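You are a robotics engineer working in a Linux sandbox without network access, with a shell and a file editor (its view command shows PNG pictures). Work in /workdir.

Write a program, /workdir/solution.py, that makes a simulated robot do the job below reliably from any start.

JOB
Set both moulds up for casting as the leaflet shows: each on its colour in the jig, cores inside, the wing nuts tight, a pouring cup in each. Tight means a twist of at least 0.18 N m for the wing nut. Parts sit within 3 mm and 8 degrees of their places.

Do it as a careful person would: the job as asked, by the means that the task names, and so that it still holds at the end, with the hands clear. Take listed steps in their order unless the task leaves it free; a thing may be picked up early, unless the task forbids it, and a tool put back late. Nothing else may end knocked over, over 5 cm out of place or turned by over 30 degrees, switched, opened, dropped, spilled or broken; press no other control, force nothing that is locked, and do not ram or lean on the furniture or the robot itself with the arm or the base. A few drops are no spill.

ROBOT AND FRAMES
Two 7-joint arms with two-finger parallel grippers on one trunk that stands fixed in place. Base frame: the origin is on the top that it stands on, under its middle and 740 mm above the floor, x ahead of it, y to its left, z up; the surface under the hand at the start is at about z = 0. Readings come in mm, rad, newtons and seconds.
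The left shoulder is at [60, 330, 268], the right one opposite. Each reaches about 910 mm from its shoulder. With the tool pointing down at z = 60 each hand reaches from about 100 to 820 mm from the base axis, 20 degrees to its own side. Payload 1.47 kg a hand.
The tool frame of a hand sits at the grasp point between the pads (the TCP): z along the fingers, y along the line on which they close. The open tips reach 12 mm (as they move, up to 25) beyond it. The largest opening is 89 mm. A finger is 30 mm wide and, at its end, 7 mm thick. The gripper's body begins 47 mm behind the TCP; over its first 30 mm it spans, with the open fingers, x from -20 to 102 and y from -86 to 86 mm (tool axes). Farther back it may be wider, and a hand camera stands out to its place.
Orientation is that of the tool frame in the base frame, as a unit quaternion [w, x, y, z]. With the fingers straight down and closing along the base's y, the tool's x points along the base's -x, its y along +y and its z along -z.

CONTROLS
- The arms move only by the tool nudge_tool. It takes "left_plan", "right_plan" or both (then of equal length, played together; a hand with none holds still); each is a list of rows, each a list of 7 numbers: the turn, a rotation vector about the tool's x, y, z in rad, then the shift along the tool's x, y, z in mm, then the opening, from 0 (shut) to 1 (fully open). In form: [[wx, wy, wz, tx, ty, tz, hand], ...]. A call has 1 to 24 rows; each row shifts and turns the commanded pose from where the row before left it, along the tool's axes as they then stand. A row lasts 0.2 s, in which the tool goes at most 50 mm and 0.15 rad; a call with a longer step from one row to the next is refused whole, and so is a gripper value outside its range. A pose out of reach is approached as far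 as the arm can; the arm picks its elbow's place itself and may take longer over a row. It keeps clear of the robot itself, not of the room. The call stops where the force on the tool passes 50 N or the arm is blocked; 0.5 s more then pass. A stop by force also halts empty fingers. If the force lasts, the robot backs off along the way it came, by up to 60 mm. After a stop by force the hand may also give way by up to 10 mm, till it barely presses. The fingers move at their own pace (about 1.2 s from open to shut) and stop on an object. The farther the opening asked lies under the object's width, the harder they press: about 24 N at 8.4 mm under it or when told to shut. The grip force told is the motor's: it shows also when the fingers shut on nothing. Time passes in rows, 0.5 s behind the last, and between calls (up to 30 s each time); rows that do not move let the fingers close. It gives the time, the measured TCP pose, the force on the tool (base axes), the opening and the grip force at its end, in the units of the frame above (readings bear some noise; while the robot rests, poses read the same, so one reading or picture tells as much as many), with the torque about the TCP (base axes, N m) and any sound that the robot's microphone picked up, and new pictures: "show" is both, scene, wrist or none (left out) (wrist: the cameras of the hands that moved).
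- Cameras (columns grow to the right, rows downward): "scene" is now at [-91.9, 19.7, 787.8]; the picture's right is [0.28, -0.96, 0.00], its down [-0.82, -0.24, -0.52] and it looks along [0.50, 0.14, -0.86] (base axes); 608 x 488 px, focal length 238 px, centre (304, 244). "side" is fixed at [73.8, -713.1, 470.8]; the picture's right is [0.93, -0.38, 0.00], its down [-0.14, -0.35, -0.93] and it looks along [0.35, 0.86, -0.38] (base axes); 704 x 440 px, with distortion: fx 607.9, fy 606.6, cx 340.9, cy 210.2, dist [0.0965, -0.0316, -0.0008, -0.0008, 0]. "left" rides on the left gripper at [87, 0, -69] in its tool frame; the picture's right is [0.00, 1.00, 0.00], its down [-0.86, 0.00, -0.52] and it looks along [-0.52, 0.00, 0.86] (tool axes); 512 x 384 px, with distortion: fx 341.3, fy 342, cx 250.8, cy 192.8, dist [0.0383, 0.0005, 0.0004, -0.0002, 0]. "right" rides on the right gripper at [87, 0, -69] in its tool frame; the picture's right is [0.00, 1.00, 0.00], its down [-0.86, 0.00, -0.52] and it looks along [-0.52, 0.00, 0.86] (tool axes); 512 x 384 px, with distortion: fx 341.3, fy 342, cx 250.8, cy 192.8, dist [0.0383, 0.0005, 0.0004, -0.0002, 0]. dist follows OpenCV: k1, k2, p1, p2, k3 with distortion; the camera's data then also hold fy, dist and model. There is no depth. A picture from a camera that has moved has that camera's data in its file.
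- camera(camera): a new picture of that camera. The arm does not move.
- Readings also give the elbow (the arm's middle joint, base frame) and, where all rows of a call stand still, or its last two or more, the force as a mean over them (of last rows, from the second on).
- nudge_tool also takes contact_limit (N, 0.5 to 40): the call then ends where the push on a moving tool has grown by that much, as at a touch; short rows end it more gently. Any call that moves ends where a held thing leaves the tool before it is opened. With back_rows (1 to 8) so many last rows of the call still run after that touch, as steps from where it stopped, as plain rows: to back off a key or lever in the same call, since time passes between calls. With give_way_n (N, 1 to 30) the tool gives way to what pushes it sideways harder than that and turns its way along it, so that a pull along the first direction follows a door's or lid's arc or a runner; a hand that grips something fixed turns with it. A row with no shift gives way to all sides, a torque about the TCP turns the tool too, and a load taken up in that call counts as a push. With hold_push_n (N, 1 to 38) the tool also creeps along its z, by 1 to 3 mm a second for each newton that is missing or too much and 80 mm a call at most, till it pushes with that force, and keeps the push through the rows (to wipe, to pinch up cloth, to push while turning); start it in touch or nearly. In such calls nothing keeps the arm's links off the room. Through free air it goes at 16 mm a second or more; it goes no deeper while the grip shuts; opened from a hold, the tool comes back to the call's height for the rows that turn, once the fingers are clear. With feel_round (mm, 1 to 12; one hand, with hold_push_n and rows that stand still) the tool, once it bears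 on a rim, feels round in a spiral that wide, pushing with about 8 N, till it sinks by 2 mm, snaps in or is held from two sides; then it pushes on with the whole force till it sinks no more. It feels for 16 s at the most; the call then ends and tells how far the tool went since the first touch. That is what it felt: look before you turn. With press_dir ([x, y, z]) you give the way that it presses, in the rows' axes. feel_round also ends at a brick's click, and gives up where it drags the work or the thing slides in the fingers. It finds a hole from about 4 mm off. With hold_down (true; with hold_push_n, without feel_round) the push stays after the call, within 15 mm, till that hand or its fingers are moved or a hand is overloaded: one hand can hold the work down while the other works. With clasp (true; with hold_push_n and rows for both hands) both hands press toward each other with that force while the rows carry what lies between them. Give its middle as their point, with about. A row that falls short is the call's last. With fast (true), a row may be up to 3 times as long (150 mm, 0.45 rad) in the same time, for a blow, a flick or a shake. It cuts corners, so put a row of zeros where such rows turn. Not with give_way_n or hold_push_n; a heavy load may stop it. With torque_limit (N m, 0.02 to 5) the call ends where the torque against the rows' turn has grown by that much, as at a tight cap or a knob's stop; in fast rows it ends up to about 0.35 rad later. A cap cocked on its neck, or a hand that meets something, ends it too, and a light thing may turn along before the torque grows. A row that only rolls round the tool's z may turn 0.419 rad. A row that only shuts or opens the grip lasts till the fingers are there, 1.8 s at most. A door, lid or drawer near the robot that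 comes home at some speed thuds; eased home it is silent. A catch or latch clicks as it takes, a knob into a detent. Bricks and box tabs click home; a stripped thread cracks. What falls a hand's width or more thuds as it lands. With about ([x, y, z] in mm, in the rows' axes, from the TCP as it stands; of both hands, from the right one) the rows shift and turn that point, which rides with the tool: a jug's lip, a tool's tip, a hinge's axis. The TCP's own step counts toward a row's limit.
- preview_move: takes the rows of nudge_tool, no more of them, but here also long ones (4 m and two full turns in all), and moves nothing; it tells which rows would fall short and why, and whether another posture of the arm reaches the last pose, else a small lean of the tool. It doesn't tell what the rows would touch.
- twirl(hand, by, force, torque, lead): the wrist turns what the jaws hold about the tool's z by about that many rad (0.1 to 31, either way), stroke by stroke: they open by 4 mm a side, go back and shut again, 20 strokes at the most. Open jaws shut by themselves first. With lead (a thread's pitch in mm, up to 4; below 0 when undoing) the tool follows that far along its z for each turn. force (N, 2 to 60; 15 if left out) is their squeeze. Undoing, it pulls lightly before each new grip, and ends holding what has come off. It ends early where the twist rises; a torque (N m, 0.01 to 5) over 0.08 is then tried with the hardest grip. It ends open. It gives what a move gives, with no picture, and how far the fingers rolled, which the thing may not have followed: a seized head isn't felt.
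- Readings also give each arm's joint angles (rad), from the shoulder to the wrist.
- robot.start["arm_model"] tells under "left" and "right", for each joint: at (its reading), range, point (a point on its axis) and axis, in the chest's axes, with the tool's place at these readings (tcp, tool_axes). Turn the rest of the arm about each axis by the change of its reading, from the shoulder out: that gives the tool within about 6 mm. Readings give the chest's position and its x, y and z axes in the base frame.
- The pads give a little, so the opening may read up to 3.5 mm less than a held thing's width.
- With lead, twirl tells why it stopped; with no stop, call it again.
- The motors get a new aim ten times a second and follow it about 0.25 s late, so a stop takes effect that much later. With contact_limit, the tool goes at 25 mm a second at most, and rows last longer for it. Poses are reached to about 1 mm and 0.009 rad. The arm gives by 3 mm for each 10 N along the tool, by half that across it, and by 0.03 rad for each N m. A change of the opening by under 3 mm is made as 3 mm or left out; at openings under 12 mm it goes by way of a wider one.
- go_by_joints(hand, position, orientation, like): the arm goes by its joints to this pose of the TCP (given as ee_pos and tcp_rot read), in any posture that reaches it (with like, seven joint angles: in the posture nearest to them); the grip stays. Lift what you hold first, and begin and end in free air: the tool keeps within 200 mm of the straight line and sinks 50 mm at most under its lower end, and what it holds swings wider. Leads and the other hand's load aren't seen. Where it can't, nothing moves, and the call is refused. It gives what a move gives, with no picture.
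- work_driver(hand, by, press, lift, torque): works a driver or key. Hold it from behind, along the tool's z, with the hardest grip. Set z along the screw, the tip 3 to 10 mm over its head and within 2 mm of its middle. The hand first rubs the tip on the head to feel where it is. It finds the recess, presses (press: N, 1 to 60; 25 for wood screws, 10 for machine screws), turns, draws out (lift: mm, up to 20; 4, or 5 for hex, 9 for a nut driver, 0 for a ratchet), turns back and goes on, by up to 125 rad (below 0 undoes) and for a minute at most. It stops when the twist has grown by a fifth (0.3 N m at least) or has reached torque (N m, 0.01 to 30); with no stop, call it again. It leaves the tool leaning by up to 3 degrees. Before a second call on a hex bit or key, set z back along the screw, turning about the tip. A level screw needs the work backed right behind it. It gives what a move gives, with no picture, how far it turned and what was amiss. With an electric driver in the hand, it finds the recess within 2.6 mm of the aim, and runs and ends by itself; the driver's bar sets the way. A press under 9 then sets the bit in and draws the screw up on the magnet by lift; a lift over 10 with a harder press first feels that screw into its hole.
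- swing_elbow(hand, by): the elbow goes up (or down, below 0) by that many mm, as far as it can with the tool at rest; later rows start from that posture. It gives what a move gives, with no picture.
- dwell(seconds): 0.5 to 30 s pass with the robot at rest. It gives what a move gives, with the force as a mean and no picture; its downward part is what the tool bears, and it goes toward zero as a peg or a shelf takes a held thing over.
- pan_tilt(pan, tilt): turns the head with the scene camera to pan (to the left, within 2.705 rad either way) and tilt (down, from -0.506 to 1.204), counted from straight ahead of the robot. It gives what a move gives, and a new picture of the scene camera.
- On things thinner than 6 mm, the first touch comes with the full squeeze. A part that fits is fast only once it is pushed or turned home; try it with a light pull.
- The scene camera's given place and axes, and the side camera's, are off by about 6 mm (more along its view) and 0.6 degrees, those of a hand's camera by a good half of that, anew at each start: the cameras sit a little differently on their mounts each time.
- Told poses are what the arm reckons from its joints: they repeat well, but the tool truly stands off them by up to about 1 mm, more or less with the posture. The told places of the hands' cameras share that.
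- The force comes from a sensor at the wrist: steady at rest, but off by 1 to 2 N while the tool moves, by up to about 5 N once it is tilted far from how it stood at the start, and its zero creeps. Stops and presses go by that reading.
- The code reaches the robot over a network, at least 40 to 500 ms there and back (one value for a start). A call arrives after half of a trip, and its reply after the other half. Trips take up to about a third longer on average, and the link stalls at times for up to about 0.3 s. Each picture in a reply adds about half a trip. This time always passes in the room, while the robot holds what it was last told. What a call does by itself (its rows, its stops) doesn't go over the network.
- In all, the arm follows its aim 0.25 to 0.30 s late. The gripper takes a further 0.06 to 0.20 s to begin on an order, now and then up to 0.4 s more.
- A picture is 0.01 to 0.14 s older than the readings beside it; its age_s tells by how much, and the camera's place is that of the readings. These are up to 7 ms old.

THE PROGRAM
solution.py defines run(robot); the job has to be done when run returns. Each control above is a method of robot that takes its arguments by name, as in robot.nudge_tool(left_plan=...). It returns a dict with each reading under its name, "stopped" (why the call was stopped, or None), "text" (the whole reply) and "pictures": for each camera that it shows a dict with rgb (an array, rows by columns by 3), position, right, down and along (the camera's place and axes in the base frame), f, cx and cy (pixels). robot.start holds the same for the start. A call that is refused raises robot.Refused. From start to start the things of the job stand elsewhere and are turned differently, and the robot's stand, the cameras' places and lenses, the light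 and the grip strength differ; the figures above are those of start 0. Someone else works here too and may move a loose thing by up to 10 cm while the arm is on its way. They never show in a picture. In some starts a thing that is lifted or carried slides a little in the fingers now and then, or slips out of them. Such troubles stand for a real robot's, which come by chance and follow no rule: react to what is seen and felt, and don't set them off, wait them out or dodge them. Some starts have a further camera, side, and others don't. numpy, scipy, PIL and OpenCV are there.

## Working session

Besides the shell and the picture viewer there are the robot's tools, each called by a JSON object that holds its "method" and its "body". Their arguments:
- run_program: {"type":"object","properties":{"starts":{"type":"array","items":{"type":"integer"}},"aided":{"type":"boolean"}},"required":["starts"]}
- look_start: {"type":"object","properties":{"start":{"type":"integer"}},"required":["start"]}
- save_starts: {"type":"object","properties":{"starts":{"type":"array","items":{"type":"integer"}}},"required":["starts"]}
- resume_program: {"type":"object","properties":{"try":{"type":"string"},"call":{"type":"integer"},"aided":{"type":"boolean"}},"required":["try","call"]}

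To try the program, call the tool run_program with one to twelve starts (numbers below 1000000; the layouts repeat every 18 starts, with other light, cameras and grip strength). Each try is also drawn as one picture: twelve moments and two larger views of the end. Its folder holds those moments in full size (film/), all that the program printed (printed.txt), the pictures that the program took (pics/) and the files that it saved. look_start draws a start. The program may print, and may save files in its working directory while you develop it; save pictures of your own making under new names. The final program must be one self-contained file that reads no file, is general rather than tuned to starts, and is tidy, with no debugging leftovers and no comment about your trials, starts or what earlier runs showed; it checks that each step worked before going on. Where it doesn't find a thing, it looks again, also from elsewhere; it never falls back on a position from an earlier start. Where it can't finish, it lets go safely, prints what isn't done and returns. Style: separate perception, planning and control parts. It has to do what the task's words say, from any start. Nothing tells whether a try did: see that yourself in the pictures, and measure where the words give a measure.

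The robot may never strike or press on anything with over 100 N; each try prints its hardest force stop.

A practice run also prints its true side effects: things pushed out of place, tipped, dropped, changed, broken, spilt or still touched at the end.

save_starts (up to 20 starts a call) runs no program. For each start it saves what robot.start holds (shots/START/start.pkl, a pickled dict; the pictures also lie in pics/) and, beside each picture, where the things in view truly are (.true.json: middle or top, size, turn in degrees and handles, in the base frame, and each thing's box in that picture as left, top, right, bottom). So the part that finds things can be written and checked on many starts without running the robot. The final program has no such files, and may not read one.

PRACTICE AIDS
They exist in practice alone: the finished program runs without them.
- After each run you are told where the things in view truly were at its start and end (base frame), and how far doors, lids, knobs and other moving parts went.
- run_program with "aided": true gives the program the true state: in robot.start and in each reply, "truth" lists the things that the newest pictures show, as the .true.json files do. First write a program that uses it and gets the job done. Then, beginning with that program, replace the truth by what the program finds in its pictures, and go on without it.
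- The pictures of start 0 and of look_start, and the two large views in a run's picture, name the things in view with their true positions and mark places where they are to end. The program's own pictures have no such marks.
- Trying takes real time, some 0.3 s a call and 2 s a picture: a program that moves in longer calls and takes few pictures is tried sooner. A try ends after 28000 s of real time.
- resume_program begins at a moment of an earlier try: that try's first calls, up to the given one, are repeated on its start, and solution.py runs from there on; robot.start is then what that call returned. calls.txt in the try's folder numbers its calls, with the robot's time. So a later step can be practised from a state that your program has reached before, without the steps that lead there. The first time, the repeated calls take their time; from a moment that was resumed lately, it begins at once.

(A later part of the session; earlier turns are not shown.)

```bash
cd /workdir && ls && wc -l src/* && cat src/00_head.py src/10_geometry.py src/20_models.py
```

```text
_all.py
dev
lib.py
m1.png
m2.png
mont.py
pics
runs
shots
solution.py
src
start0
t_cal.py
t_geo.py
t_geo2.py
t_jig.py
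t_off.py
truth.py
   16 src/00_head.py
  196 src/10_geometry.py
  110 src/20_models.py
  253 src/30_vision.py
   31 src/35_scene.py
   51 src/40_planning.py
   96 src/50_control.py
  753 total
"""Sets two moulds up for casting in the jig, in the order of the leaflet.

Lengths are in mm and angles in rad. A pose is a 4 x 4 matrix in the base frame.
The sections are: geometry, models, perception, planning, control and the job.
"""
import itertools
from dataclasses import dataclass, field, replace
from functools import cached_property, lru_cache

import cv2
import numpy as np
from scipy.ndimage import map_coordinates
from scipy.optimize import least_squares
from scipy.spatial import ConvexHull
from scipy.spatial.transform import Rotation


# ----------------------------------------------------------------------------
# Geometry
# ----------------------------------------------------------------------------

DEG = np.pi / 180
inverse = np.linalg.inv
norm = np.linalg.norm


def frame(position=(0, 0, 0), axes=np.eye(3)):
    pose = np.eye(4)
    pose[:3, :3], pose[:3, 3] = axes, position
    return pose


def shift(x=0.0, y=0.0, z=0.0):
    return frame((x, y, z))


def turn(x=0.0, y=0.0, z=0.0):
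    """The pose that turns by this rotation vector."""
    return frame(axes=cv2.Rodrigues(np.array([x, y, z], float))[0])


def turn_of(pose):
    return Rotation.from_matrix(pose[:3, :3]).as_rotvec()


def yaw_of(pose):
    return np.arctan2(pose[1, 0] - pose[0, 1], pose[0, 0] + pose[1, 1])


def lean_of(pose):
    """The angle between a pose's z and the vertical."""
    return np.arccos(np.clip(pose[2, 2], -1, 1))


def apply(pose, points):
    return np.asarray(points, float) @ pose[:3, :3].T + pose[:3, 3]


def at(pose, position):
    return frame(position, pose[:3, :3])


def raised(pose, height):
    return shift(z=height) @ pose


def blend(start, end, share):
    step = turn(*share * turn_of(inverse(start) @ end))
    return at(start @ step, start[:3, 3] + share * (end[:3, 3] - start[:3, 3]))


def apart(first, second):
    """The distance and the angle between two poses."""
    step = inverse(first) @ second
    return norm(step[:3, 3]), norm(turn_of(step))


def flat_distance(first, second):
    return norm(np.subtract(first[:2], second[:2]))


class Edges:
    """Points along edges, with each one's direction, length and the two faces that meet there."""

    def __init__(self, table):
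        self.table = table
        self.points, self.tangents = table[:, 0:3], table[:, 3:6]
        self.face_a, self.face_b, self.lengths = table[:, 6:9], table[:, 9:12], table[:, 12]
        self.sharp = table[:, 13] > 0

    @staticmethod
    def along(start, end, face_a, face_b, sharp, spacing):
        length = norm(end - start)
        count = max(1, round(length / spacing))
        points = start + np.outer((np.arange(count) + 0.5) / count, end - start)
        rest = np.r_[(end - start) / length, face_a, face_b, length / count, sharp]
        return np.c_[points, np.tile(rest, (count, 1))]

    def __getitem__(self, chosen):
        return Edges(self.table[chosen])

    def __len__(self):
        return len(self.table)


class Solid:
    """The convex hull of some corners."""

    def __init__(self, corners, spacing=2.5):
        self.hull = ConvexHull(np.asarray(corners, float))
        self.corners = self.hull.points[self.hull.vertices]
        self.planes = np.unique(self.hull.equations.round(5), axis=0)
        self.spacing = spacing

    @cached_property
    def edges(self):
        hull, tables = self.hull, []
        for face, neighbours in enumerate(hull.neighbors):
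            for other in neighbours[neighbours > face]:
                face_a, face_b = hull.equations[[face, other], :3]
                if face_a @ face_b < np.cos(DEG):
                    ends = hull.points[np.intersect1d(hull.simplices[face], hull.simplices[other])]
                    sharp = face_a @ face_b < np.cos(25 * DEG)
                    tables.append(Edges.along(*ends, face_a, face_b, sharp, self.spacing))
        return Edges(np.vstack(tables))

    def distance(self, points):
        """A lower bound of each point's distance from the solid; negative inside it."""
        return (points @ self.planes[:, :3].T + self.planes[:, 3]).max(axis=1)

    def hides(self, points, eye, margin=-0.3):
        """Which of the points the solid, grown by the margin, hides from the eye."""
        start = points @ self.planes[:, :3].T + self.planes[:, 3] - margin
        end = self.planes[:, :3] @ eye + self.planes[:, 3] - margin
        crossing = start / np.where(start == end, 1e-9, start - end)
        enters = np.where(start > 0, np.where(end < 0, crossing, 2), 0).max(axis=1)
        leaves = np.where((start <= 0) & (end > 0), crossing, 1).min(axis=1)
        return enters < leaves


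def ring(radius, z, x=0.0, y=0.0, sides=28):
    angles = np.arange(sides) * 2 * np.pi / sides
    return np.c_[x + radius * np.cos(angles), y + radius * np.sin(angles), np.full(sides, z)]


def rectangle(length, width, z, x=0.0, y=0.0):
    signs = ((1, 1), (-1, 1), (-1, -1), (1, -1))
    return np.array([(x + i * length / 2, y + j * width / 2, z) for i, j in signs])


def lathe(profile, x=0.0, y=0.0, sides=28, spacing=2.5):
    """A round solid from its (radius, height) pairs."""
    return Solid(np.vstack([ring(radius, z, x, y, sides) for radius, z in profile]), spacing)


def box(xs, ys, zs, spacing=2.5):
    return Solid(list(itertools.product(xs, ys, zs)), spacing)


def slab(length, width, height, bevel):
    """A block with bevelled corners that stands on z = 0."""
    sizes = ((length, width - 2 * bevel), (length - 2 * bevel, width))
    return Solid(np.vstack([rectangle(*size, z) for size in sizes for z in (0, height)]))


def marking(corners, facing=1):
    """The edge of a hole or of a coloured patch in a level face that looks up (1) or down (-1)."""
    face = np.array([0, 0, facing])
    sides = zip(corners, np.roll(corners, -1, axis=0))
    return np.vstack([Edges.along(start, end, face, face, True, 2.5) for start, end in sides])


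class Shape:
    """A rigid body made of convex solids and of markings on their faces."""

    def __init__(self, solids, markings=()):
        self.solids, self.markings = solids, list(markings)
        self.corners = np.vstack([solid.corners for solid in solids])
        self.centre = (self.corners.min(axis=0) + self.corners.max(axis=0)) / 2
        self.radius = norm(self.corners - self.centre, axis=1).max()

    @cached_property
    def edges(self):
        return Edges(np.vstack([solid.edges.table for solid in self.solids] + self.markings))

    @cached_property
    def skin(self):
        """Points on the surface, for clearance checks."""
        return np.vstack([self.corners, self.edges.points])

    def distance(self, points):
        return np.min([solid.distance(points) for solid in self.solids], axis=0)


@dataclass(eq=False)
class Thing:
    """A shape at a pose; the score tells how well the pictures bear it out."""
    shape: Shape
    pose: np.ndarray = field(default_factory=frame)
    score: float = 0.0

    @property
    def centre(self):
        return apply(self.pose, self.shape.centre)

    @property
    def corners(self):
        return apply(self.pose, self.shape.corners)

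    def distance(self, points):
        return self.shape.distance(apply(inverse(self.pose), points))


# ----------------------------------------------------------------------------
# Models of the parts, the jig and the hand
# ----------------------------------------------------------------------------

BOARD_THICKNESS = 9.0
PLATE_THICKNESS = 14.0
HALF_HEIGHT = 20.0
BAR_THICKNESS = 10.0
MOULD_OFFSET = 36.0
STUD_OFFSET = 90.0
STUD_HEIGHT = 57.0
CAVITY_DEPTH = 10.0
CAVITIES = {"pink": [(12.2, 0.0)], "green": [(7.2, 19.0), (7.2, -19.0)]}
PINS = ((32, -15), (-32, 15))


class Part(Shape):
    """A kind of loose part. Its frame sits under its middle, as it stands in the finished set-up."""

    def __init__(self, name, colour, solids, markings=(), is_round=False, rests=()):
        super().__init__(solids, markings)
        self.name, self.colour, self.is_round = name, colour, is_round
        self.rests = [frame(), *rests]


def mould_half(colour, lower):
    body = slab(84, 48, HALF_HEIGHT, 2)
    if lower:
        pins = [lathe([(4.2, HALF_HEIGHT), (3, HALF_HEIGHT + 5)], *xy, sides=16) for xy in PINS]
        holes = [marking(ring(radius, HALF_HEIGHT, x)) for radius, x in CAVITIES[colour]]
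        return Part(f"lower {colour} mould half", colour, [body, *pins], holes)
    holes = [marking(ring(5.8, HALF_HEIGHT))]
    holes += [marking(ring(radius, 0, x), -1) for radius, x in CAVITIES[colour]]
    holes += [marking(ring(4.5, 0, *xy), -1) for xy in PINS]
    return Part(f"upper {colour} mould half", colour, [body], holes)


def core(size, radius):
    body = lathe([(radius - 0.8, 0), (radius, 0.8), (radius, 16), (radius - 2.6, 19)])
    return Part(f"{size} brass core", "brass", [body], is_round=True, rests=[turn(y=90 * DEG), turn(y=180 * DEG)])


def clamp_bar():
    holes = [marking(ring(radius, z, side * x), facing)
             for radius, x in ((4.5, STUD_OFFSET), (7, MOULD_OFFSET))
             for side in (1, -1) for z, facing in ((BAR_THICKNESS, 1), (0, -1))]
    return Part("clamp bar", "wood", [slab(208, 46, BAR_THICKNESS, 4)], holes)


def wing_nut():
    wing = ((7, 2), (19, 12), (18.7, 21), (13.3, 21), (7, 11))
    wings = [Solid([(side * x, y, z) for x, z in wing for y in (-1.8, 1.8)], 1.8) for side in (1, -1)]
    bore = [marking(ring(4.1, 11.5)), marking(ring(4.1, 0), -1)]
    return Part("wing nut", "grey", [lathe([(8.8, 0), (7.6, 11.5)]), *wings], bore, rests=[turn(x=98 * DEG)])


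def pouring_cup():
    stem, bowl = lathe([(4, 0), (5.2, 1.5), (5.2, 18)]), lathe([(5.2, 18), (16, 29), (16, 41)])
    return Part("pouring cup", "grey", [stem, bowl], [marking(ring(14.3, 41))], is_round=True,
                rests=[turn(y=69.5 * DEG), turn(y=90 * DEG), turn(y=180 * DEG)])


LOWER = {colour: mould_half(colour, True) for colour in CAVITIES}
UPPER = {colour: mould_half(colour, False) for colour in CAVITIES}
CORE = {"pink": core("large", 11.9), "green": core("small", 6.9)}
BAR, NUT, CUP = clamp_bar(), wing_nut(), pouring_cup()
CUP_STAND = Part("cup stand", "wood", [box((-15, 15), (-15, 15), (0, 12))], [marking(ring(6, 12))])

# The jig's frame sits on the middle of its plate; its y points from the pink patch to the green one.
SIDE_OF = {"green": 1, "pink": -1}
PATCHES = [marking(rectangle(74, 40, 0, y=side * MOULD_OFFSET)) for side in (1, -1)]
POSTS = [solid for y in (STUD_OFFSET, -STUD_OFFSET)
         for solid in (lathe([(7.5, 0), (7.5, 39)], y=y, sides=6),
                       lathe([(4, 39), (4, STUD_HEIGHT - 1), (3.1, STUD_HEIGHT)], y=y, sides=16))]
JIG = Shape([box((-55, 55), (-105, 105), (-PLATE_THICKNESS, 0)), *POSTS], PATCHES)

FULL_GAP = 88.8
TOOL_DOWN = turn(y=np.pi)
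CAMERA_MOUNT = frame((86.7, 0, -69.4), turn(y=-31.2 * DEG)[:3, :3] @ turn(z=90 * DEG)[:3, :3])


def tip_depth(gap):
    """How far the finger tips reach beyond the TCP; they swing on 55 mm links."""
    return np.sqrt(55 ** 2 - (gap / 2 - 8.9) ** 2) - 30.0


@lru_cache(maxsize=None)
def finger_shape(gap):
    """Both fingers with their links, in the tool's frame."""
    pieces = (
        [(11, 0, 0), (15, 0, 4), (15, 0, 38), (11, 7, 0), (15, 7, 4), (15, 7, 38)],
        [(8, 0, 9), (8, 13.5, 9), (8, 0, 42), (8, 13.5, 42)],
        [(14, 4, 40), (14, 14, 40), (14, 31, 57), (14, 31, 68), (14, 4, 68)],
        [(7, 31, 57), (7, 49, 77), (7, 20, 95), (7, 20, 65)],
    )
    tip = tip_depth(gap)
    return Shape([Solid([(front * x, side * (gap / 2 + out), tip - back)
                         for x, out, back in piece for front in (1, -1)], 4)
                  for piece in pieces for side in (1, -1)])


HAND_BODY = Shape([
    Solid(np.vstack([rectangle(48, 100, -47), rectangle(66, 100, -110), ring(38, -150, sides=12)]), 12),
    lathe([(45, -150), (50, -280)], sides=12, spacing=20),
    Solid([(x, y, z) for x, z in ((95, -50), (111, -72), (90, -84), (75, -62)) for y in (-14, 14)], 8),
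    Solid([(x, y, z) for x, z in ((88, -80), (76, -70), (36, -112), (36, -100)) for y in (-6, 6)], 12),
    box((-58, -30), (-20, 20), (-122, -82), 10),
])
```

```bash
cd /workdir && cat src/30_vision.py src/35_scene.py
```

```text
# ----------------------------------------------------------------------------
# Perception: cameras and the fitting of shapes to the edges in their pictures
# ----------------------------------------------------------------------------

UNSUPPORTED_EDGE_COST = 0.25


class Camera:
    """What has been learnt about one camera: how it sits on its mount, and its colour cast."""

    def __init__(self):
        self.mount_error = frame()
        self.grey = None


class View:
    """One picture. A hand's view knows the tool's pose and the fingers that stand in its way."""

    def __init__(self, picture, camera, gap=None):
        self.rgb, self.camera = picture["rgb"], camera
        left, _, right = np.linalg.svd(np.array([picture[axis] for axis in ("right", "down", "along")]).T)
        self.told = frame(picture["position"], left @ right)
        self.focal = np.array([picture["f"], picture.get("fy", picture["f"])])
        self.middle = np.array([picture["cx"], picture["cy"]])
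        self.distortion = np.array(picture.get("dist", np.zeros(5)), float)
        self.size = np.array(self.rgb.shape[1::-1])
        self.tool = self.told @ inverse(CAMERA_MOUNT)
        self.fingers = [] if gap is None else [Thing(finger_shape(round(gap)), self.tool)]

    @property
    def pose(self):
        return self.told @ self.camera.mount_error

    @property
    def eye(self):
        return self.pose[:3, 3]

    def project(self, points):
        pose = self.pose
        local = (np.asarray(points, float) - pose[:3, 3]) @ pose[:3, :3]
        depth = np.maximum(local[..., 2], 1.0)
        x, y = np.clip(local[..., 0] / depth, -3, 3), np.clip(local[..., 1] / depth, -3, 3)
        k1, k2, p1, p2, k3 = self.distortion
        square = np.minimum(x * x + y * y, 1.5)
        gain = 1 + square * (k1 + square * (k2 + square * k3))
        bent = (x * gain + 2 * p1 * x * y + p2 * (square + 2 * x * x),
                y * gain + 2 * p2 * x * y + p1 * (square + 2 * y * y))
        return np.stack(bent, axis=-1) * self.focal + self.middle

    def rays(self, pixels):
        plain = (np.asarray(pixels, float).reshape(-1, 1, 2) - self.middle) / self.focal
        straight = cv2.undistortPoints(plain, np.eye(3), self.distortion).reshape(-1, 2)
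        return np.c_[straight, np.ones(len(straight))] @ self.pose[:3, :3].T

    def on_level(self, pixels, z):
        """Where the rays through these pixels meet the level plane at height z."""
        rays = self.rays(pixels)
        return self.eye + rays * (z - self.eye[2]) / np.minimum(rays[:, 2:], -1e-3)

    def scale(self, point):
        """Pixels per mm at a point."""
        return self.focal[0] / max(1.0, (point - self.eye) @ self.pose[:3, 2])

    def inside(self, pixels, border=3):
        return ((pixels >= border) & (pixels < self.size - 1 - border)).all(axis=-1)

    def silhouette(self, things, grow=0):
        mask = np.zeros(self.rgb.shape[:2], np.uint8)
        for thing in things:
            for solid in thing.shape.solids:
                pixels = self.project(apply(thing.pose, solid.corners)).round().astype(np.int32)
                cv2.fillConvexPoly(mask, cv2.convexHull(pixels), 1)
        return cv2.dilate(mask, disc(grow)) > 0

    def shows(self, thing):
        """The share of a thing's corners that lie in the picture and clear of the fingers."""
        pixels = self.project(thing.corners)
        columns, rows = pixels[self.inside(pixels)].astype(int).T
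        return np.count_nonzero(~self.finger_mask[rows, columns]) / len(pixels)

    @cached_property
    def finger_mask(self):
        return self.silhouette(self.fingers, grow=4)

    @cached_property
    def smooth(self):
        return cv2.GaussianBlur(self.rgb.astype(np.float32), (0, 0), 0.7)

    @cached_property
    def light(self):
        """The picture in linear light, where blur does not move an edge."""
        return cv2.GaussianBlur((self.rgb.astype(np.float32) / 255) ** 2.2, (0, 0), 0.7)

    @cached_property
    def edge_field(self):
        """Per pixel, the strength of the edge there (0 to 1) as a vector at twice its normal's angle."""
        dx, dy = (cv2.Scharr(self.smooth, -1, *order, scale=1 / 32) for order in ((1, 0), (0, 1)))
        doubled = np.dstack([(dx * dx - dy * dy).sum(axis=2), (2 * dx * dy).sum(axis=2)])
        energy = norm(doubled, axis=2) + 1e-6
        slope = np.sqrt(energy)
        strength = (slope / (cv2.dilate(slope, disc(2)) + 3)) ** 2
        return doubled * (strength / energy)[..., None]

    @cached_property
    def wide_edge_field(self):
        return cv2.GaussianBlur(self.edge_field, (0, 0), 1.2)


def disc(radius):
    return cv2.getStructuringElement(cv2.MORPH_ELLIPSE, (2 * radius + 1, 2 * radius + 1))


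def sample(image, pixels):
    """The image's channels at pixel positions that need not be whole."""
    where = [pixels[..., 1], pixels[..., 0]]
    return np.stack([map_coordinates(image[..., channel], where, order=1, mode="nearest")
                     for channel in range(image.shape[2])], axis=-1)


class Outline:
    """The edges of a thing that a view shows, as points of the shape with their pixels and normals."""

    def __init__(self, view, thing, blockers=(), edges=None):
        eye = apply(inverse(thing.pose), view.eye)
        edges = thing.shape.edges if edges is None else edges
        sight = eye - edges.points
        front_a, front_b = (np.einsum("ij,ij->i", face, sight) > 0 for face in (edges.face_a, edges.face_b))
        edges = edges[np.where(edges.sharp, front_a | front_b, front_a ^ front_b)]
        if len(thing.shape.solids) > 1:
            edges = edges[~np.any([solid.hides(edges.points, eye) for solid in thing.shape.solids], axis=0)]
        for other in blockers:
            points = apply(inverse(other.pose) @ thing.pose, edges.points)
            other_eye = apply(inverse(other.pose), view.eye)
            edges = edges[~np.any([solid.hides(points, other_eye, 0.4) for solid in other.shape.solids], axis=0)]
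        pixels = view.project(apply(thing.pose, edges.points))
        along = view.project(apply(thing.pose, edges.points + 0.1 * edges.tangents)) - pixels
        stretch = norm(along, axis=1) + 1e-9
        kept = view.inside(pixels)
        self.view, self.points, self.pixels = view, edges.points[kept], pixels[kept]
        self.normals = (along[:, ::-1] * (1, -1) / stretch[:, None])[kept]
        self.lengths = (edges.lengths * stretch * 10)[kept]

    @property
    def doubled(self):
        x, y = self.normals.T
        return np.c_[x * x - y * y, 2 * x * y] * self.lengths[:, None]

    def support(self):
        """How many pixels of the outline the picture bears out, and how many there are."""
        return float((sample(self.view.edge_field, self.pixels) * self.doubled).sum()), self.lengths.sum()

    def best_shift(self, reach):
        """The shift in pixels that lays the outline best on the picture's edges, and how well."""
        wide = self.view.wide_edge_field
        low = np.maximum(self.pixels.min(axis=0).round().astype(int) - reach, -reach)
        high = self.pixels.max(axis=0).round().astype(int) + reach + 1
        cut = wide[max(low[1], 0):high[1], max(low[0], 0):high[0]]
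        before, after = np.maximum(-low, 0), np.maximum(high - self.view.size, 0)
        cut = np.pad(cut, ((before[1], after[1]), (before[0], after[0]), (0, 0)))
        windows = np.lib.stride_tricks.sliding_window_view(cut, (2 * reach + 1, 2 * reach + 1), axis=(0, 1))
        columns, rows = (self.pixels.round().astype(int) - reach - low).T
        scores = np.tensordot(self.doubled.astype(np.float32), windows[rows, columns], 2)
        row, column = np.unravel_index(scores.argmax(), scores.shape)
        return np.array([column, row]) - reach, scores.max() - 0.5 * UNSUPPORTED_EDGE_COST * self.lengths.sum()

    def nearby_edges(self, reach):
        """For each point, the pixel of the picture's edge within reach along its normal, and a weight."""
        steps = np.arange(-reach - 1.5, reach + 1.6, 0.5)
        line = self.pixels[:, None] + steps[:, None] * self.normals[:, None]
        seen, light = (sample(image, line) for image in (self.view.smooth, self.view.light))
        slope, light_slope = (norm(profile[:, 2:] - profile[:, :-2], axis=2) for profile in (seen, light))
        steps, each = steps[1:-1], np.arange(len(line))
        is_peak = (slope[:, 1:-1] >= slope[:, :-2]) & (slope[:, 1:-1] >= slope[:, 2:])
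        appeal = is_peak * np.sqrt(slope[:, 1:-1]) * np.exp(-0.5 * (steps[1:-1] / reach) ** 2)
        peak = np.clip(appeal.argmax(axis=1) + 1, 2, len(steps) - 3)
        strength = slope[each, peak] * (appeal.max(axis=1) > 0)
        peak = peak - 1 + np.array([light_slope[each, peak + step] for step in (-1, 0, 1)]).argmax(axis=0)
        before, here, after = (light_slope[each, peak + step] for step in (-1, 0, 1))
        fraction = np.clip(0.5 * (before - after) / np.minimum(before - 2 * here + after, -1e-9), -1, 1)
        found = self.pixels + (steps[peak] + 0.5 * fraction)[:, None] * self.normals
        return found, self.lengths / 3 * strength ** 2 / (strength ** 2 + 12 ** 2)


def judge(views, thing, blockers=()):
    """Scores a thing: the edge length that the views bear out, less a cost for all of its length."""
    support, length = np.sum([Outline(view, thing, [*view.fingers, *blockers]).support() for view in views], axis=0)
    return replace(thing, score=support - UNSUPPORTED_EDGE_COST * length), support / max(length, 1.0)


def refine(views, thing, slack, blockers=(), axes=np.eye(3), reaches=(3, 2, 1.5, 1.5)):
    """Fits a thing's pose to the views' edges. slack: how far it may be off, along and about the axes."""
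    stiffness = np.diag(1 / np.square(slack))
    moved = np.zeros(6)
    for reach in reaches:
        slopes, misses, weights = [], [], []
        for view in views:
            outline = Outline(view, thing, [*view.fingers, *blockers])
            if len(outline.points):
                found, weight = outline.nearby_edges(reach)
                points = apply(thing.pose, outline.points)
                pull = np.stack([((view.project(points + 0.1 * axis) - outline.pixels) * outline.normals).sum(axis=1)
                                 for axis in np.eye(3)], axis=1) * 10
                slopes.append(np.c_[pull @ axes, np.cross(points - thing.centre, pull) @ axes])
                misses.append(((found - outline.pixels) * outline.normals).sum(axis=1))
                weights.append(weight)
        if not slopes:
            break
        slope, miss, weight = np.vstack(slopes), np.concatenate(misses), np.concatenate(weights)
        step = np.zeros(6)
        for spread in reach * np.array([1, 0.5, 0.3, 0.25]):
            trust = weight / (1 + ((miss - slope @ step) / spread) ** 2) / 0.4 ** 2
            step = np.linalg.solve(slope.T @ (slope * trust[:, None]) + stiffness,
                                   slope.T @ (trust * miss) - stiffness @ moved)
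        moved += step
        motion = shift(*thing.centre + axes @ step[:3]) @ turn(*axes @ step[3:]) @ shift(*-thing.centre)
        thing = replace(thing, pose=motion @ thing.pose)
    return judge(views, thing, blockers)[0]


def slide(view, thing, reach, blockers=()):
    """Slides a thing on its level by up to reach pixels to where it suits the view best."""
    outline = Outline(view, thing, blockers)
    if len(outline.points) < 8:
        return replace(thing, score=-np.inf)
    offset, score = outline.best_shift(int(reach))
    centre = view.on_level(view.project(thing.centre) + offset, thing.centre[2])[0]
    return Thing(thing.shape, shift(*centre - thing.centre) @ thing.pose, score)


def calibrate(views, jig):
    """Finds a hand camera's mount error and the jig's pose together, from several views of the patches."""
    camera, patches, start = views[0].camera, Edges(np.vstack(PATCHES)), jig.pose
    slack = np.array([30, 30, 2, 0.2, 8, 8, 8, 0.02, 0.02, 0.02])
    known = np.r_[np.zeros(4), camera.mount_error[:3, 3], turn_of(camera.mount_error)]

    def take(values):
        camera.mount_error = shift(*values[4:7]) @ turn(*values[7:])
        return Thing(JIG, shift(*values[:3]) @ start @ turn(z=values[3]))

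    def misses(values):
        pose = take(values).pose
        rows = [((outline.view.project(apply(pose, outline.points)) - found) * outline.normals).sum(axis=1)
                * np.sqrt(np.minimum(weight, 1)) for outline, found, weight in seen]
        return np.concatenate([*rows, 0.3 * values / slack])

    for reach in (20, 12, 5, 2, 2):
        outlines = [Outline(view, take(known), view.fingers, patches) for view in views]
        seen = [(outline, *outline.nearby_edges(reach)) for outline in outlines if len(outline.points)]
        fit = least_squares(misses, known, loss="cauchy", f_scale=reach / 4, x_scale=slack)
        known = fit.x
    return take(known), float(np.median(np.abs(fit.fun)))


def blobs(mask, least_area):
    count, labels, stats, centres = cv2.connectedComponentsWithStats(mask.astype(np.uint8))
    return [(labels == index, centres[index]) for index in range(1, count)
            if stats[index, cv2.CC_STAT_AREA] >= least_area]


def redness(colours):
    return np.log((colours[..., 0] + 8) / (colours[..., 1] + 8))


def find_jig(view):
    """Looks for the jig round each green blob; its other patch has to be pink."""
    height = BOARD_THICKNESS + PLATE_THICKNESS
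    green = (redness(view.smooth) < -0.08) & (view.smooth[..., 1] > 1.08 * view.smooth[..., 2] + 5)
    found = []
    for blob, pixel in blobs(green, 30):
        centre = view.on_level(pixel, height)[0]
        scale = view.scale(centre)
        if 0.3 < blob.sum() / scale ** 2 / (74 * 40) < 1.6:
            poses = [frame(centre) @ turn(z=yaw * DEG) @ shift(y=-MOULD_OFFSET) for yaw in range(0, 360, 5)]
            found += [slide(view, Thing(JIG, pose), 2 + 6 * scale) for pose in poses]
    for jig in sorted(found, key=lambda thing: -thing.score)[:12]:
        jig = refine([view], jig, (10, 10, 0.1, 1e-4, 1e-4, 0.1))
        spots = [(0, MOULD_OFFSET, 0), (0, -MOULD_OFFSET, 0), (0, 0, 0), (35, 80, 0), (-35, -80, 0)]
        colours = sample(view.smooth, view.project(apply(jig.pose, spots)))
        red, bright = redness(colours), colours.sum(axis=1)
        if (red[1:] > red[0] + 0.25).all() and bright[1] > 1.2 * bright[2:].max() and judge([view], jig)[1] > 0.3:
            return jig
    return None
```

```bash
cd /workdir && cat src/40_planning.py src/50_control.py lib.py truth.py mont.py t_jig.py
```

```text
# ----------------------------------------------------------------------------
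# Planning
# ----------------------------------------------------------------------------

def azimuth_of(base, pose):
    return np.arctan2(pose[1, 3] - base[1], pose[0, 3] - base[0])


def heading_of(base, tool):
    """The tool's turn about the vertical, from 0 to 2 pi. At both ends, where the wrist runs
    out of travel, its camera is on the side of the arm's base."""
    return (yaw_of(tool @ TOOL_DOWN) - azimuth_of(base, tool)) % (2 * np.pi)


def tool_pose(base, position, heading, pitch=0.0):
    """The tool pointing down at a heading; a positive pitch raises its camera's side."""
    yaw = heading + azimuth_of(base, frame(position))
    return frame(position) @ turn(z=yaw) @ turn(y=pitch) @ TOOL_DOWN


def aimed_at(base, target, distance, heading, pitch=0.0):
    """The tool pose whose camera looks at a point from a distance."""
    return tool_pose(base, target, heading, pitch) @ CAMERA_MOUNT @ shift(z=-distance) @ inverse(CAMERA_MOUNT)


def subdivide(poses, step):
    """The poses after the first, with more put in between so that each is a row from the last."""
    dense = []
    for start, end in zip(poses, poses[1:]):
        distance, angle = apart(start, end)
        count = max(1, int(np.ceil(max(distance / step, angle / ROW_TURN))))
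        dense += [blend(start, end, (index + 1) / count) for index in range(count)]
    return dense


def sweep(base, start, heading, goal):
    """Poses from start to goal that keep off the arm's base and turn within the wrist's travel."""
    ends = (start, goal)
    headings = (heading, heading_of(base, goal))
    leans = [turn(z=-yaw_of(pose @ TOOL_DOWN)) @ at(pose @ TOOL_DOWN, 0) for pose in ends]
    least_radius = min(250, *(flat_distance(pose[:3, 3], base) for pose in ends))
    count = 1 + int(max(apart(start, goal)[0] / 35, abs(headings[1] - headings[0]) / 0.25))
    poses = []
    for share in np.linspace(0, 1, count + 1):
        position = start[:3, 3] + share * (goal[:3, 3] - start[:3, 3])
        position[:2] = base + (position[:2] - base) * max(1, least_radius / flat_distance(position, base))
        yaw = headings[0] + share * (headings[1] - headings[0]) + azimuth_of(base, frame(position))
        poses.append(frame(position) @ turn(z=yaw) @ blend(*leans, share) @ TOOL_DOWN)
    return poses


# ----------------------------------------------------------------------------
# Control
# ----------------------------------------------------------------------------

MAX_ROWS = 24
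ROW_SHIFT, ROW_TURN = 40.0, 0.14


class Hand:
    """One arm with its gripper and camera. It keeps track of the commanded pose, its aim."""

    def __init__(self, robot, side):
        self.robot, self.side, self.camera = robot, side, Camera()
        self.outward = 1 if side == "left" else -1
        self.base = np.array(robot.start["arm_model"][side]["point"][0][:2])
        self.reading_offset = np.zeros(3)
        self.read(robot.start)
        self.aim, self.opening = self.pose, self.gap

    def read(self, reply):
        w, x, y, z = reply[self.side + "_tcp_rot"]
        position = reply[self.side + "_ee_pos"] + self.reading_offset
        self.pose = frame(position, Rotation.from_quat([x, y, z, w]).as_matrix())
        self.gap = reply[self.side + "_finger_gap"]
        self.force = np.array(reply[self.side + "_ft_force"])
        self.torque = np.array(reply[self.side + "_wrist_torque"])
        self.joints = np.array(reply[self.side + "_joint angles"])
        self.stopped = reply["stopped"]
        return reply

    def rows(self, poses):
        steps = [inverse(start) @ end for start, end in zip([self.aim, *poses], poses)]
        opening = float(np.clip(self.opening / FULL_GAP, 0, 1))
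        return [[*map(float, turn_of(step)), *map(float, step[:3, 3]), opening] for step in steps]

    def send(self, poses, **options):
        reply = self.read(self.robot.nudge_tool(**{self.side + "_plan": self.rows(poses)}, **options))
        distance, angle = apart(poses[-1], self.pose)
        self.arrived = not self.stopped and distance < 5 and angle < 3 * DEG
        self.aim = poses[-1] if self.arrived else self.pose
        return reply

    def follow(self, poses, **options):
        """Goes through poses that are a row apart; tells whether it got to the last one."""
        for first in range(0, len(poses), MAX_ROWS):
            self.send(poses[first:first + MAX_ROWS], **options)
            if not self.arrived:
                return False
        return True

    def move(self, goal, step=ROW_SHIFT, **options):
        return self.follow(subdivide([self.aim, goal], step), **options)

    def settle(self, **options):
        """Lets the arm come to rest, and corrects the notion of its aim by where it stands."""
        reply = self.send([self.aim], **options)
        self.aim = blend(self.aim, self.pose, 0.5)
        return reply

    def look(self):
        view = View(self.settle(show="wrist")["pictures"][self.side], self.camera, self.gap)
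        offset = 0.7 * (view.tool[:3, 3] - self.pose[:3, 3])
        self.reading_offset = self.reading_offset + offset
        self.pose, self.aim = shift(*offset) @ self.pose, shift(*offset) @ self.aim
        return view

    def set_gap(self, gap):
        self.opening = gap
        self.send([self.aim])

    def can_follow(self, poses):
        chosen = np.unique(np.linspace(0, len(poses) - 1, MAX_ROWS).round().astype(int))
        reply = self.robot.preview_move(**{self.side + "_plan": self.rows([poses[index] for index in chosen])})
        return "fall short" not in reply["text"]

    def heading(self):
        """The tool's turn about the vertical, as joint 7 has it; see heading_of."""
        seen = heading_of(self.base, self.aim)
        by_joint = np.pi + self.outward * self.joints[6]
        return seen + 2 * np.pi * round((by_joint - seen) / (2 * np.pi))

    def go_upright(self, goal):
        """Goes to a pose in free air by the joints, ending with the elbow straight up."""
        azimuth = azimuth_of(self.base, goal)
        like = [-self.outward * azimuth, -0.5, 0, 2.3, 0, 1.2, self.outward * (heading_of(self.base, goal) - np.pi)]
        x, y, z, w = map(float, Rotation.from_matrix(goal[:3, :3]).as_quat())
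        try:
            self.read(self.robot.go_by_joints(hand=self.side, orientation=[w, x, y, z], like=list(map(float, like)),
                                              position=list(map(float, goal[:3, 3] - self.reading_offset))))
        except self.robot.Refused:
            return False
        arrived = apart(goal, self.pose)[0] < 5
        self.aim = goal if arrived else self.pose
        return arrived

import glob,os
def source(pat='[0-9]*'):
    return ''.join(open(f).read() for f in sorted(glob.glob(f'/workdir/src/{pat}.py')))
open('/workdir/_all.py','w').write(source())
from _all import *
import _all as S
np.set_printoptions(precision=2,suppress=True,linewidth=160)
import json,glob,sys
def things(s):
    out={}
    for f in glob.glob(f'shots/{s}/pics/*.true.json'):
        for t in json.load(open(f))['things']:
            out[(t['name'],tuple(t['centre']))]=t
    return sorted(out.values(),key=lambda t:t['name'])
if __name__=='__main__':
    import pickle
    for s in sys.argv[1:]:
        d=pickle.load(open(f'shots/{s}/start.pkl','rb'))
        print('==',s,list(d['pictures']),d['left_ee_pos'],d['right_ee_pos'],d['head pan, tilt'],d['chest position'])
        for t in things(s): print('  ',t['name'],t['centre'],t['size'],t['yaw'],t['foot_top_z'], {k:v for k,v in t.items() if k not in('name','centre','size','yaw','foot_top_z','box','tilt')})
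import sys,cv2,pickle,numpy as np
def load(f):
    if f.endswith('.pkl'): return pickle.load(open(f,'rb'))['pic']['rgb'][:,:,::-1]
    return cv2.imread(f)
def mont(files,out,cols=3,scale=1,rot=False,crop=None,label=True):
    ims=[]
    for f in files:
        im=load(f) if isinstance(f,str) else f
        if crop: im=im[crop[1]:crop[3],crop[0]:crop[2]]
        if rot: im=im[::-1,::-1]
        im=cv2.resize(np.ascontiguousarray(im),None,fx=scale,fy=scale,interpolation=cv2.INTER_CUBIC)
        if label and isinstance(f,str): cv2.putText(im,f.split('/')[-1],(4,14),0,0.45,(0,255,255),1)
        ims.append(im)
    H=max(i.shape[0] for i in ims);W=max(i.shape[1] for i in ims)
    ims=[cv2.copyMakeBorder(i,0,H-i.shape[0],0,W-i.shape[1],0) for i in ims]
    while len(ims)%cols: ims.append(ims[0]*0)
    cv2.imwrite(out,np.vstack([np.hstack(ims[i:i+cols]) for i in range(0,len(ims),cols)]))
from lib import *
import pickle,time
from truth import things
for s in range(18):
    d=pickle.load(open(f'shots/{s}/start.pkl','rb')); t=time.time()
    j=find_jig(View(d['pictures']['scene'],Camera()))
    T=[t for t in things(s) if t['name']=='casting jig'][0]
    print(s,None if j is None else (j.pose[:2,3]-T['centre'][:2],round(yaw_of(j.pose)/DEG,1),round(judge([View(d['pictures']['scene'],Camera())],j)[1],2)),round(time.time()-t,1))
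for run in ('004_start0','004_start16'):
  for h in ('right','left'):
    for ks in (range(12),(1,3,4,10,11),(1,2,4)):
        c=Camera(); V=[View(pickle.load(open(f'runs/{run}/{h}_c{k}.pkl','rb'))['pic'],c,88.8) for k in ks]; t=time.time()
        j=find_jig(V[0]); j,e=calibrate(V,j)
        print(run,h,j.pose[:3,3],round(yaw_of(j.pose)/DEG,2),c.mount_error[:3,3],turn_of(c.mount_error)/DEG,round(e,3),round(time.time()-t,1))
```

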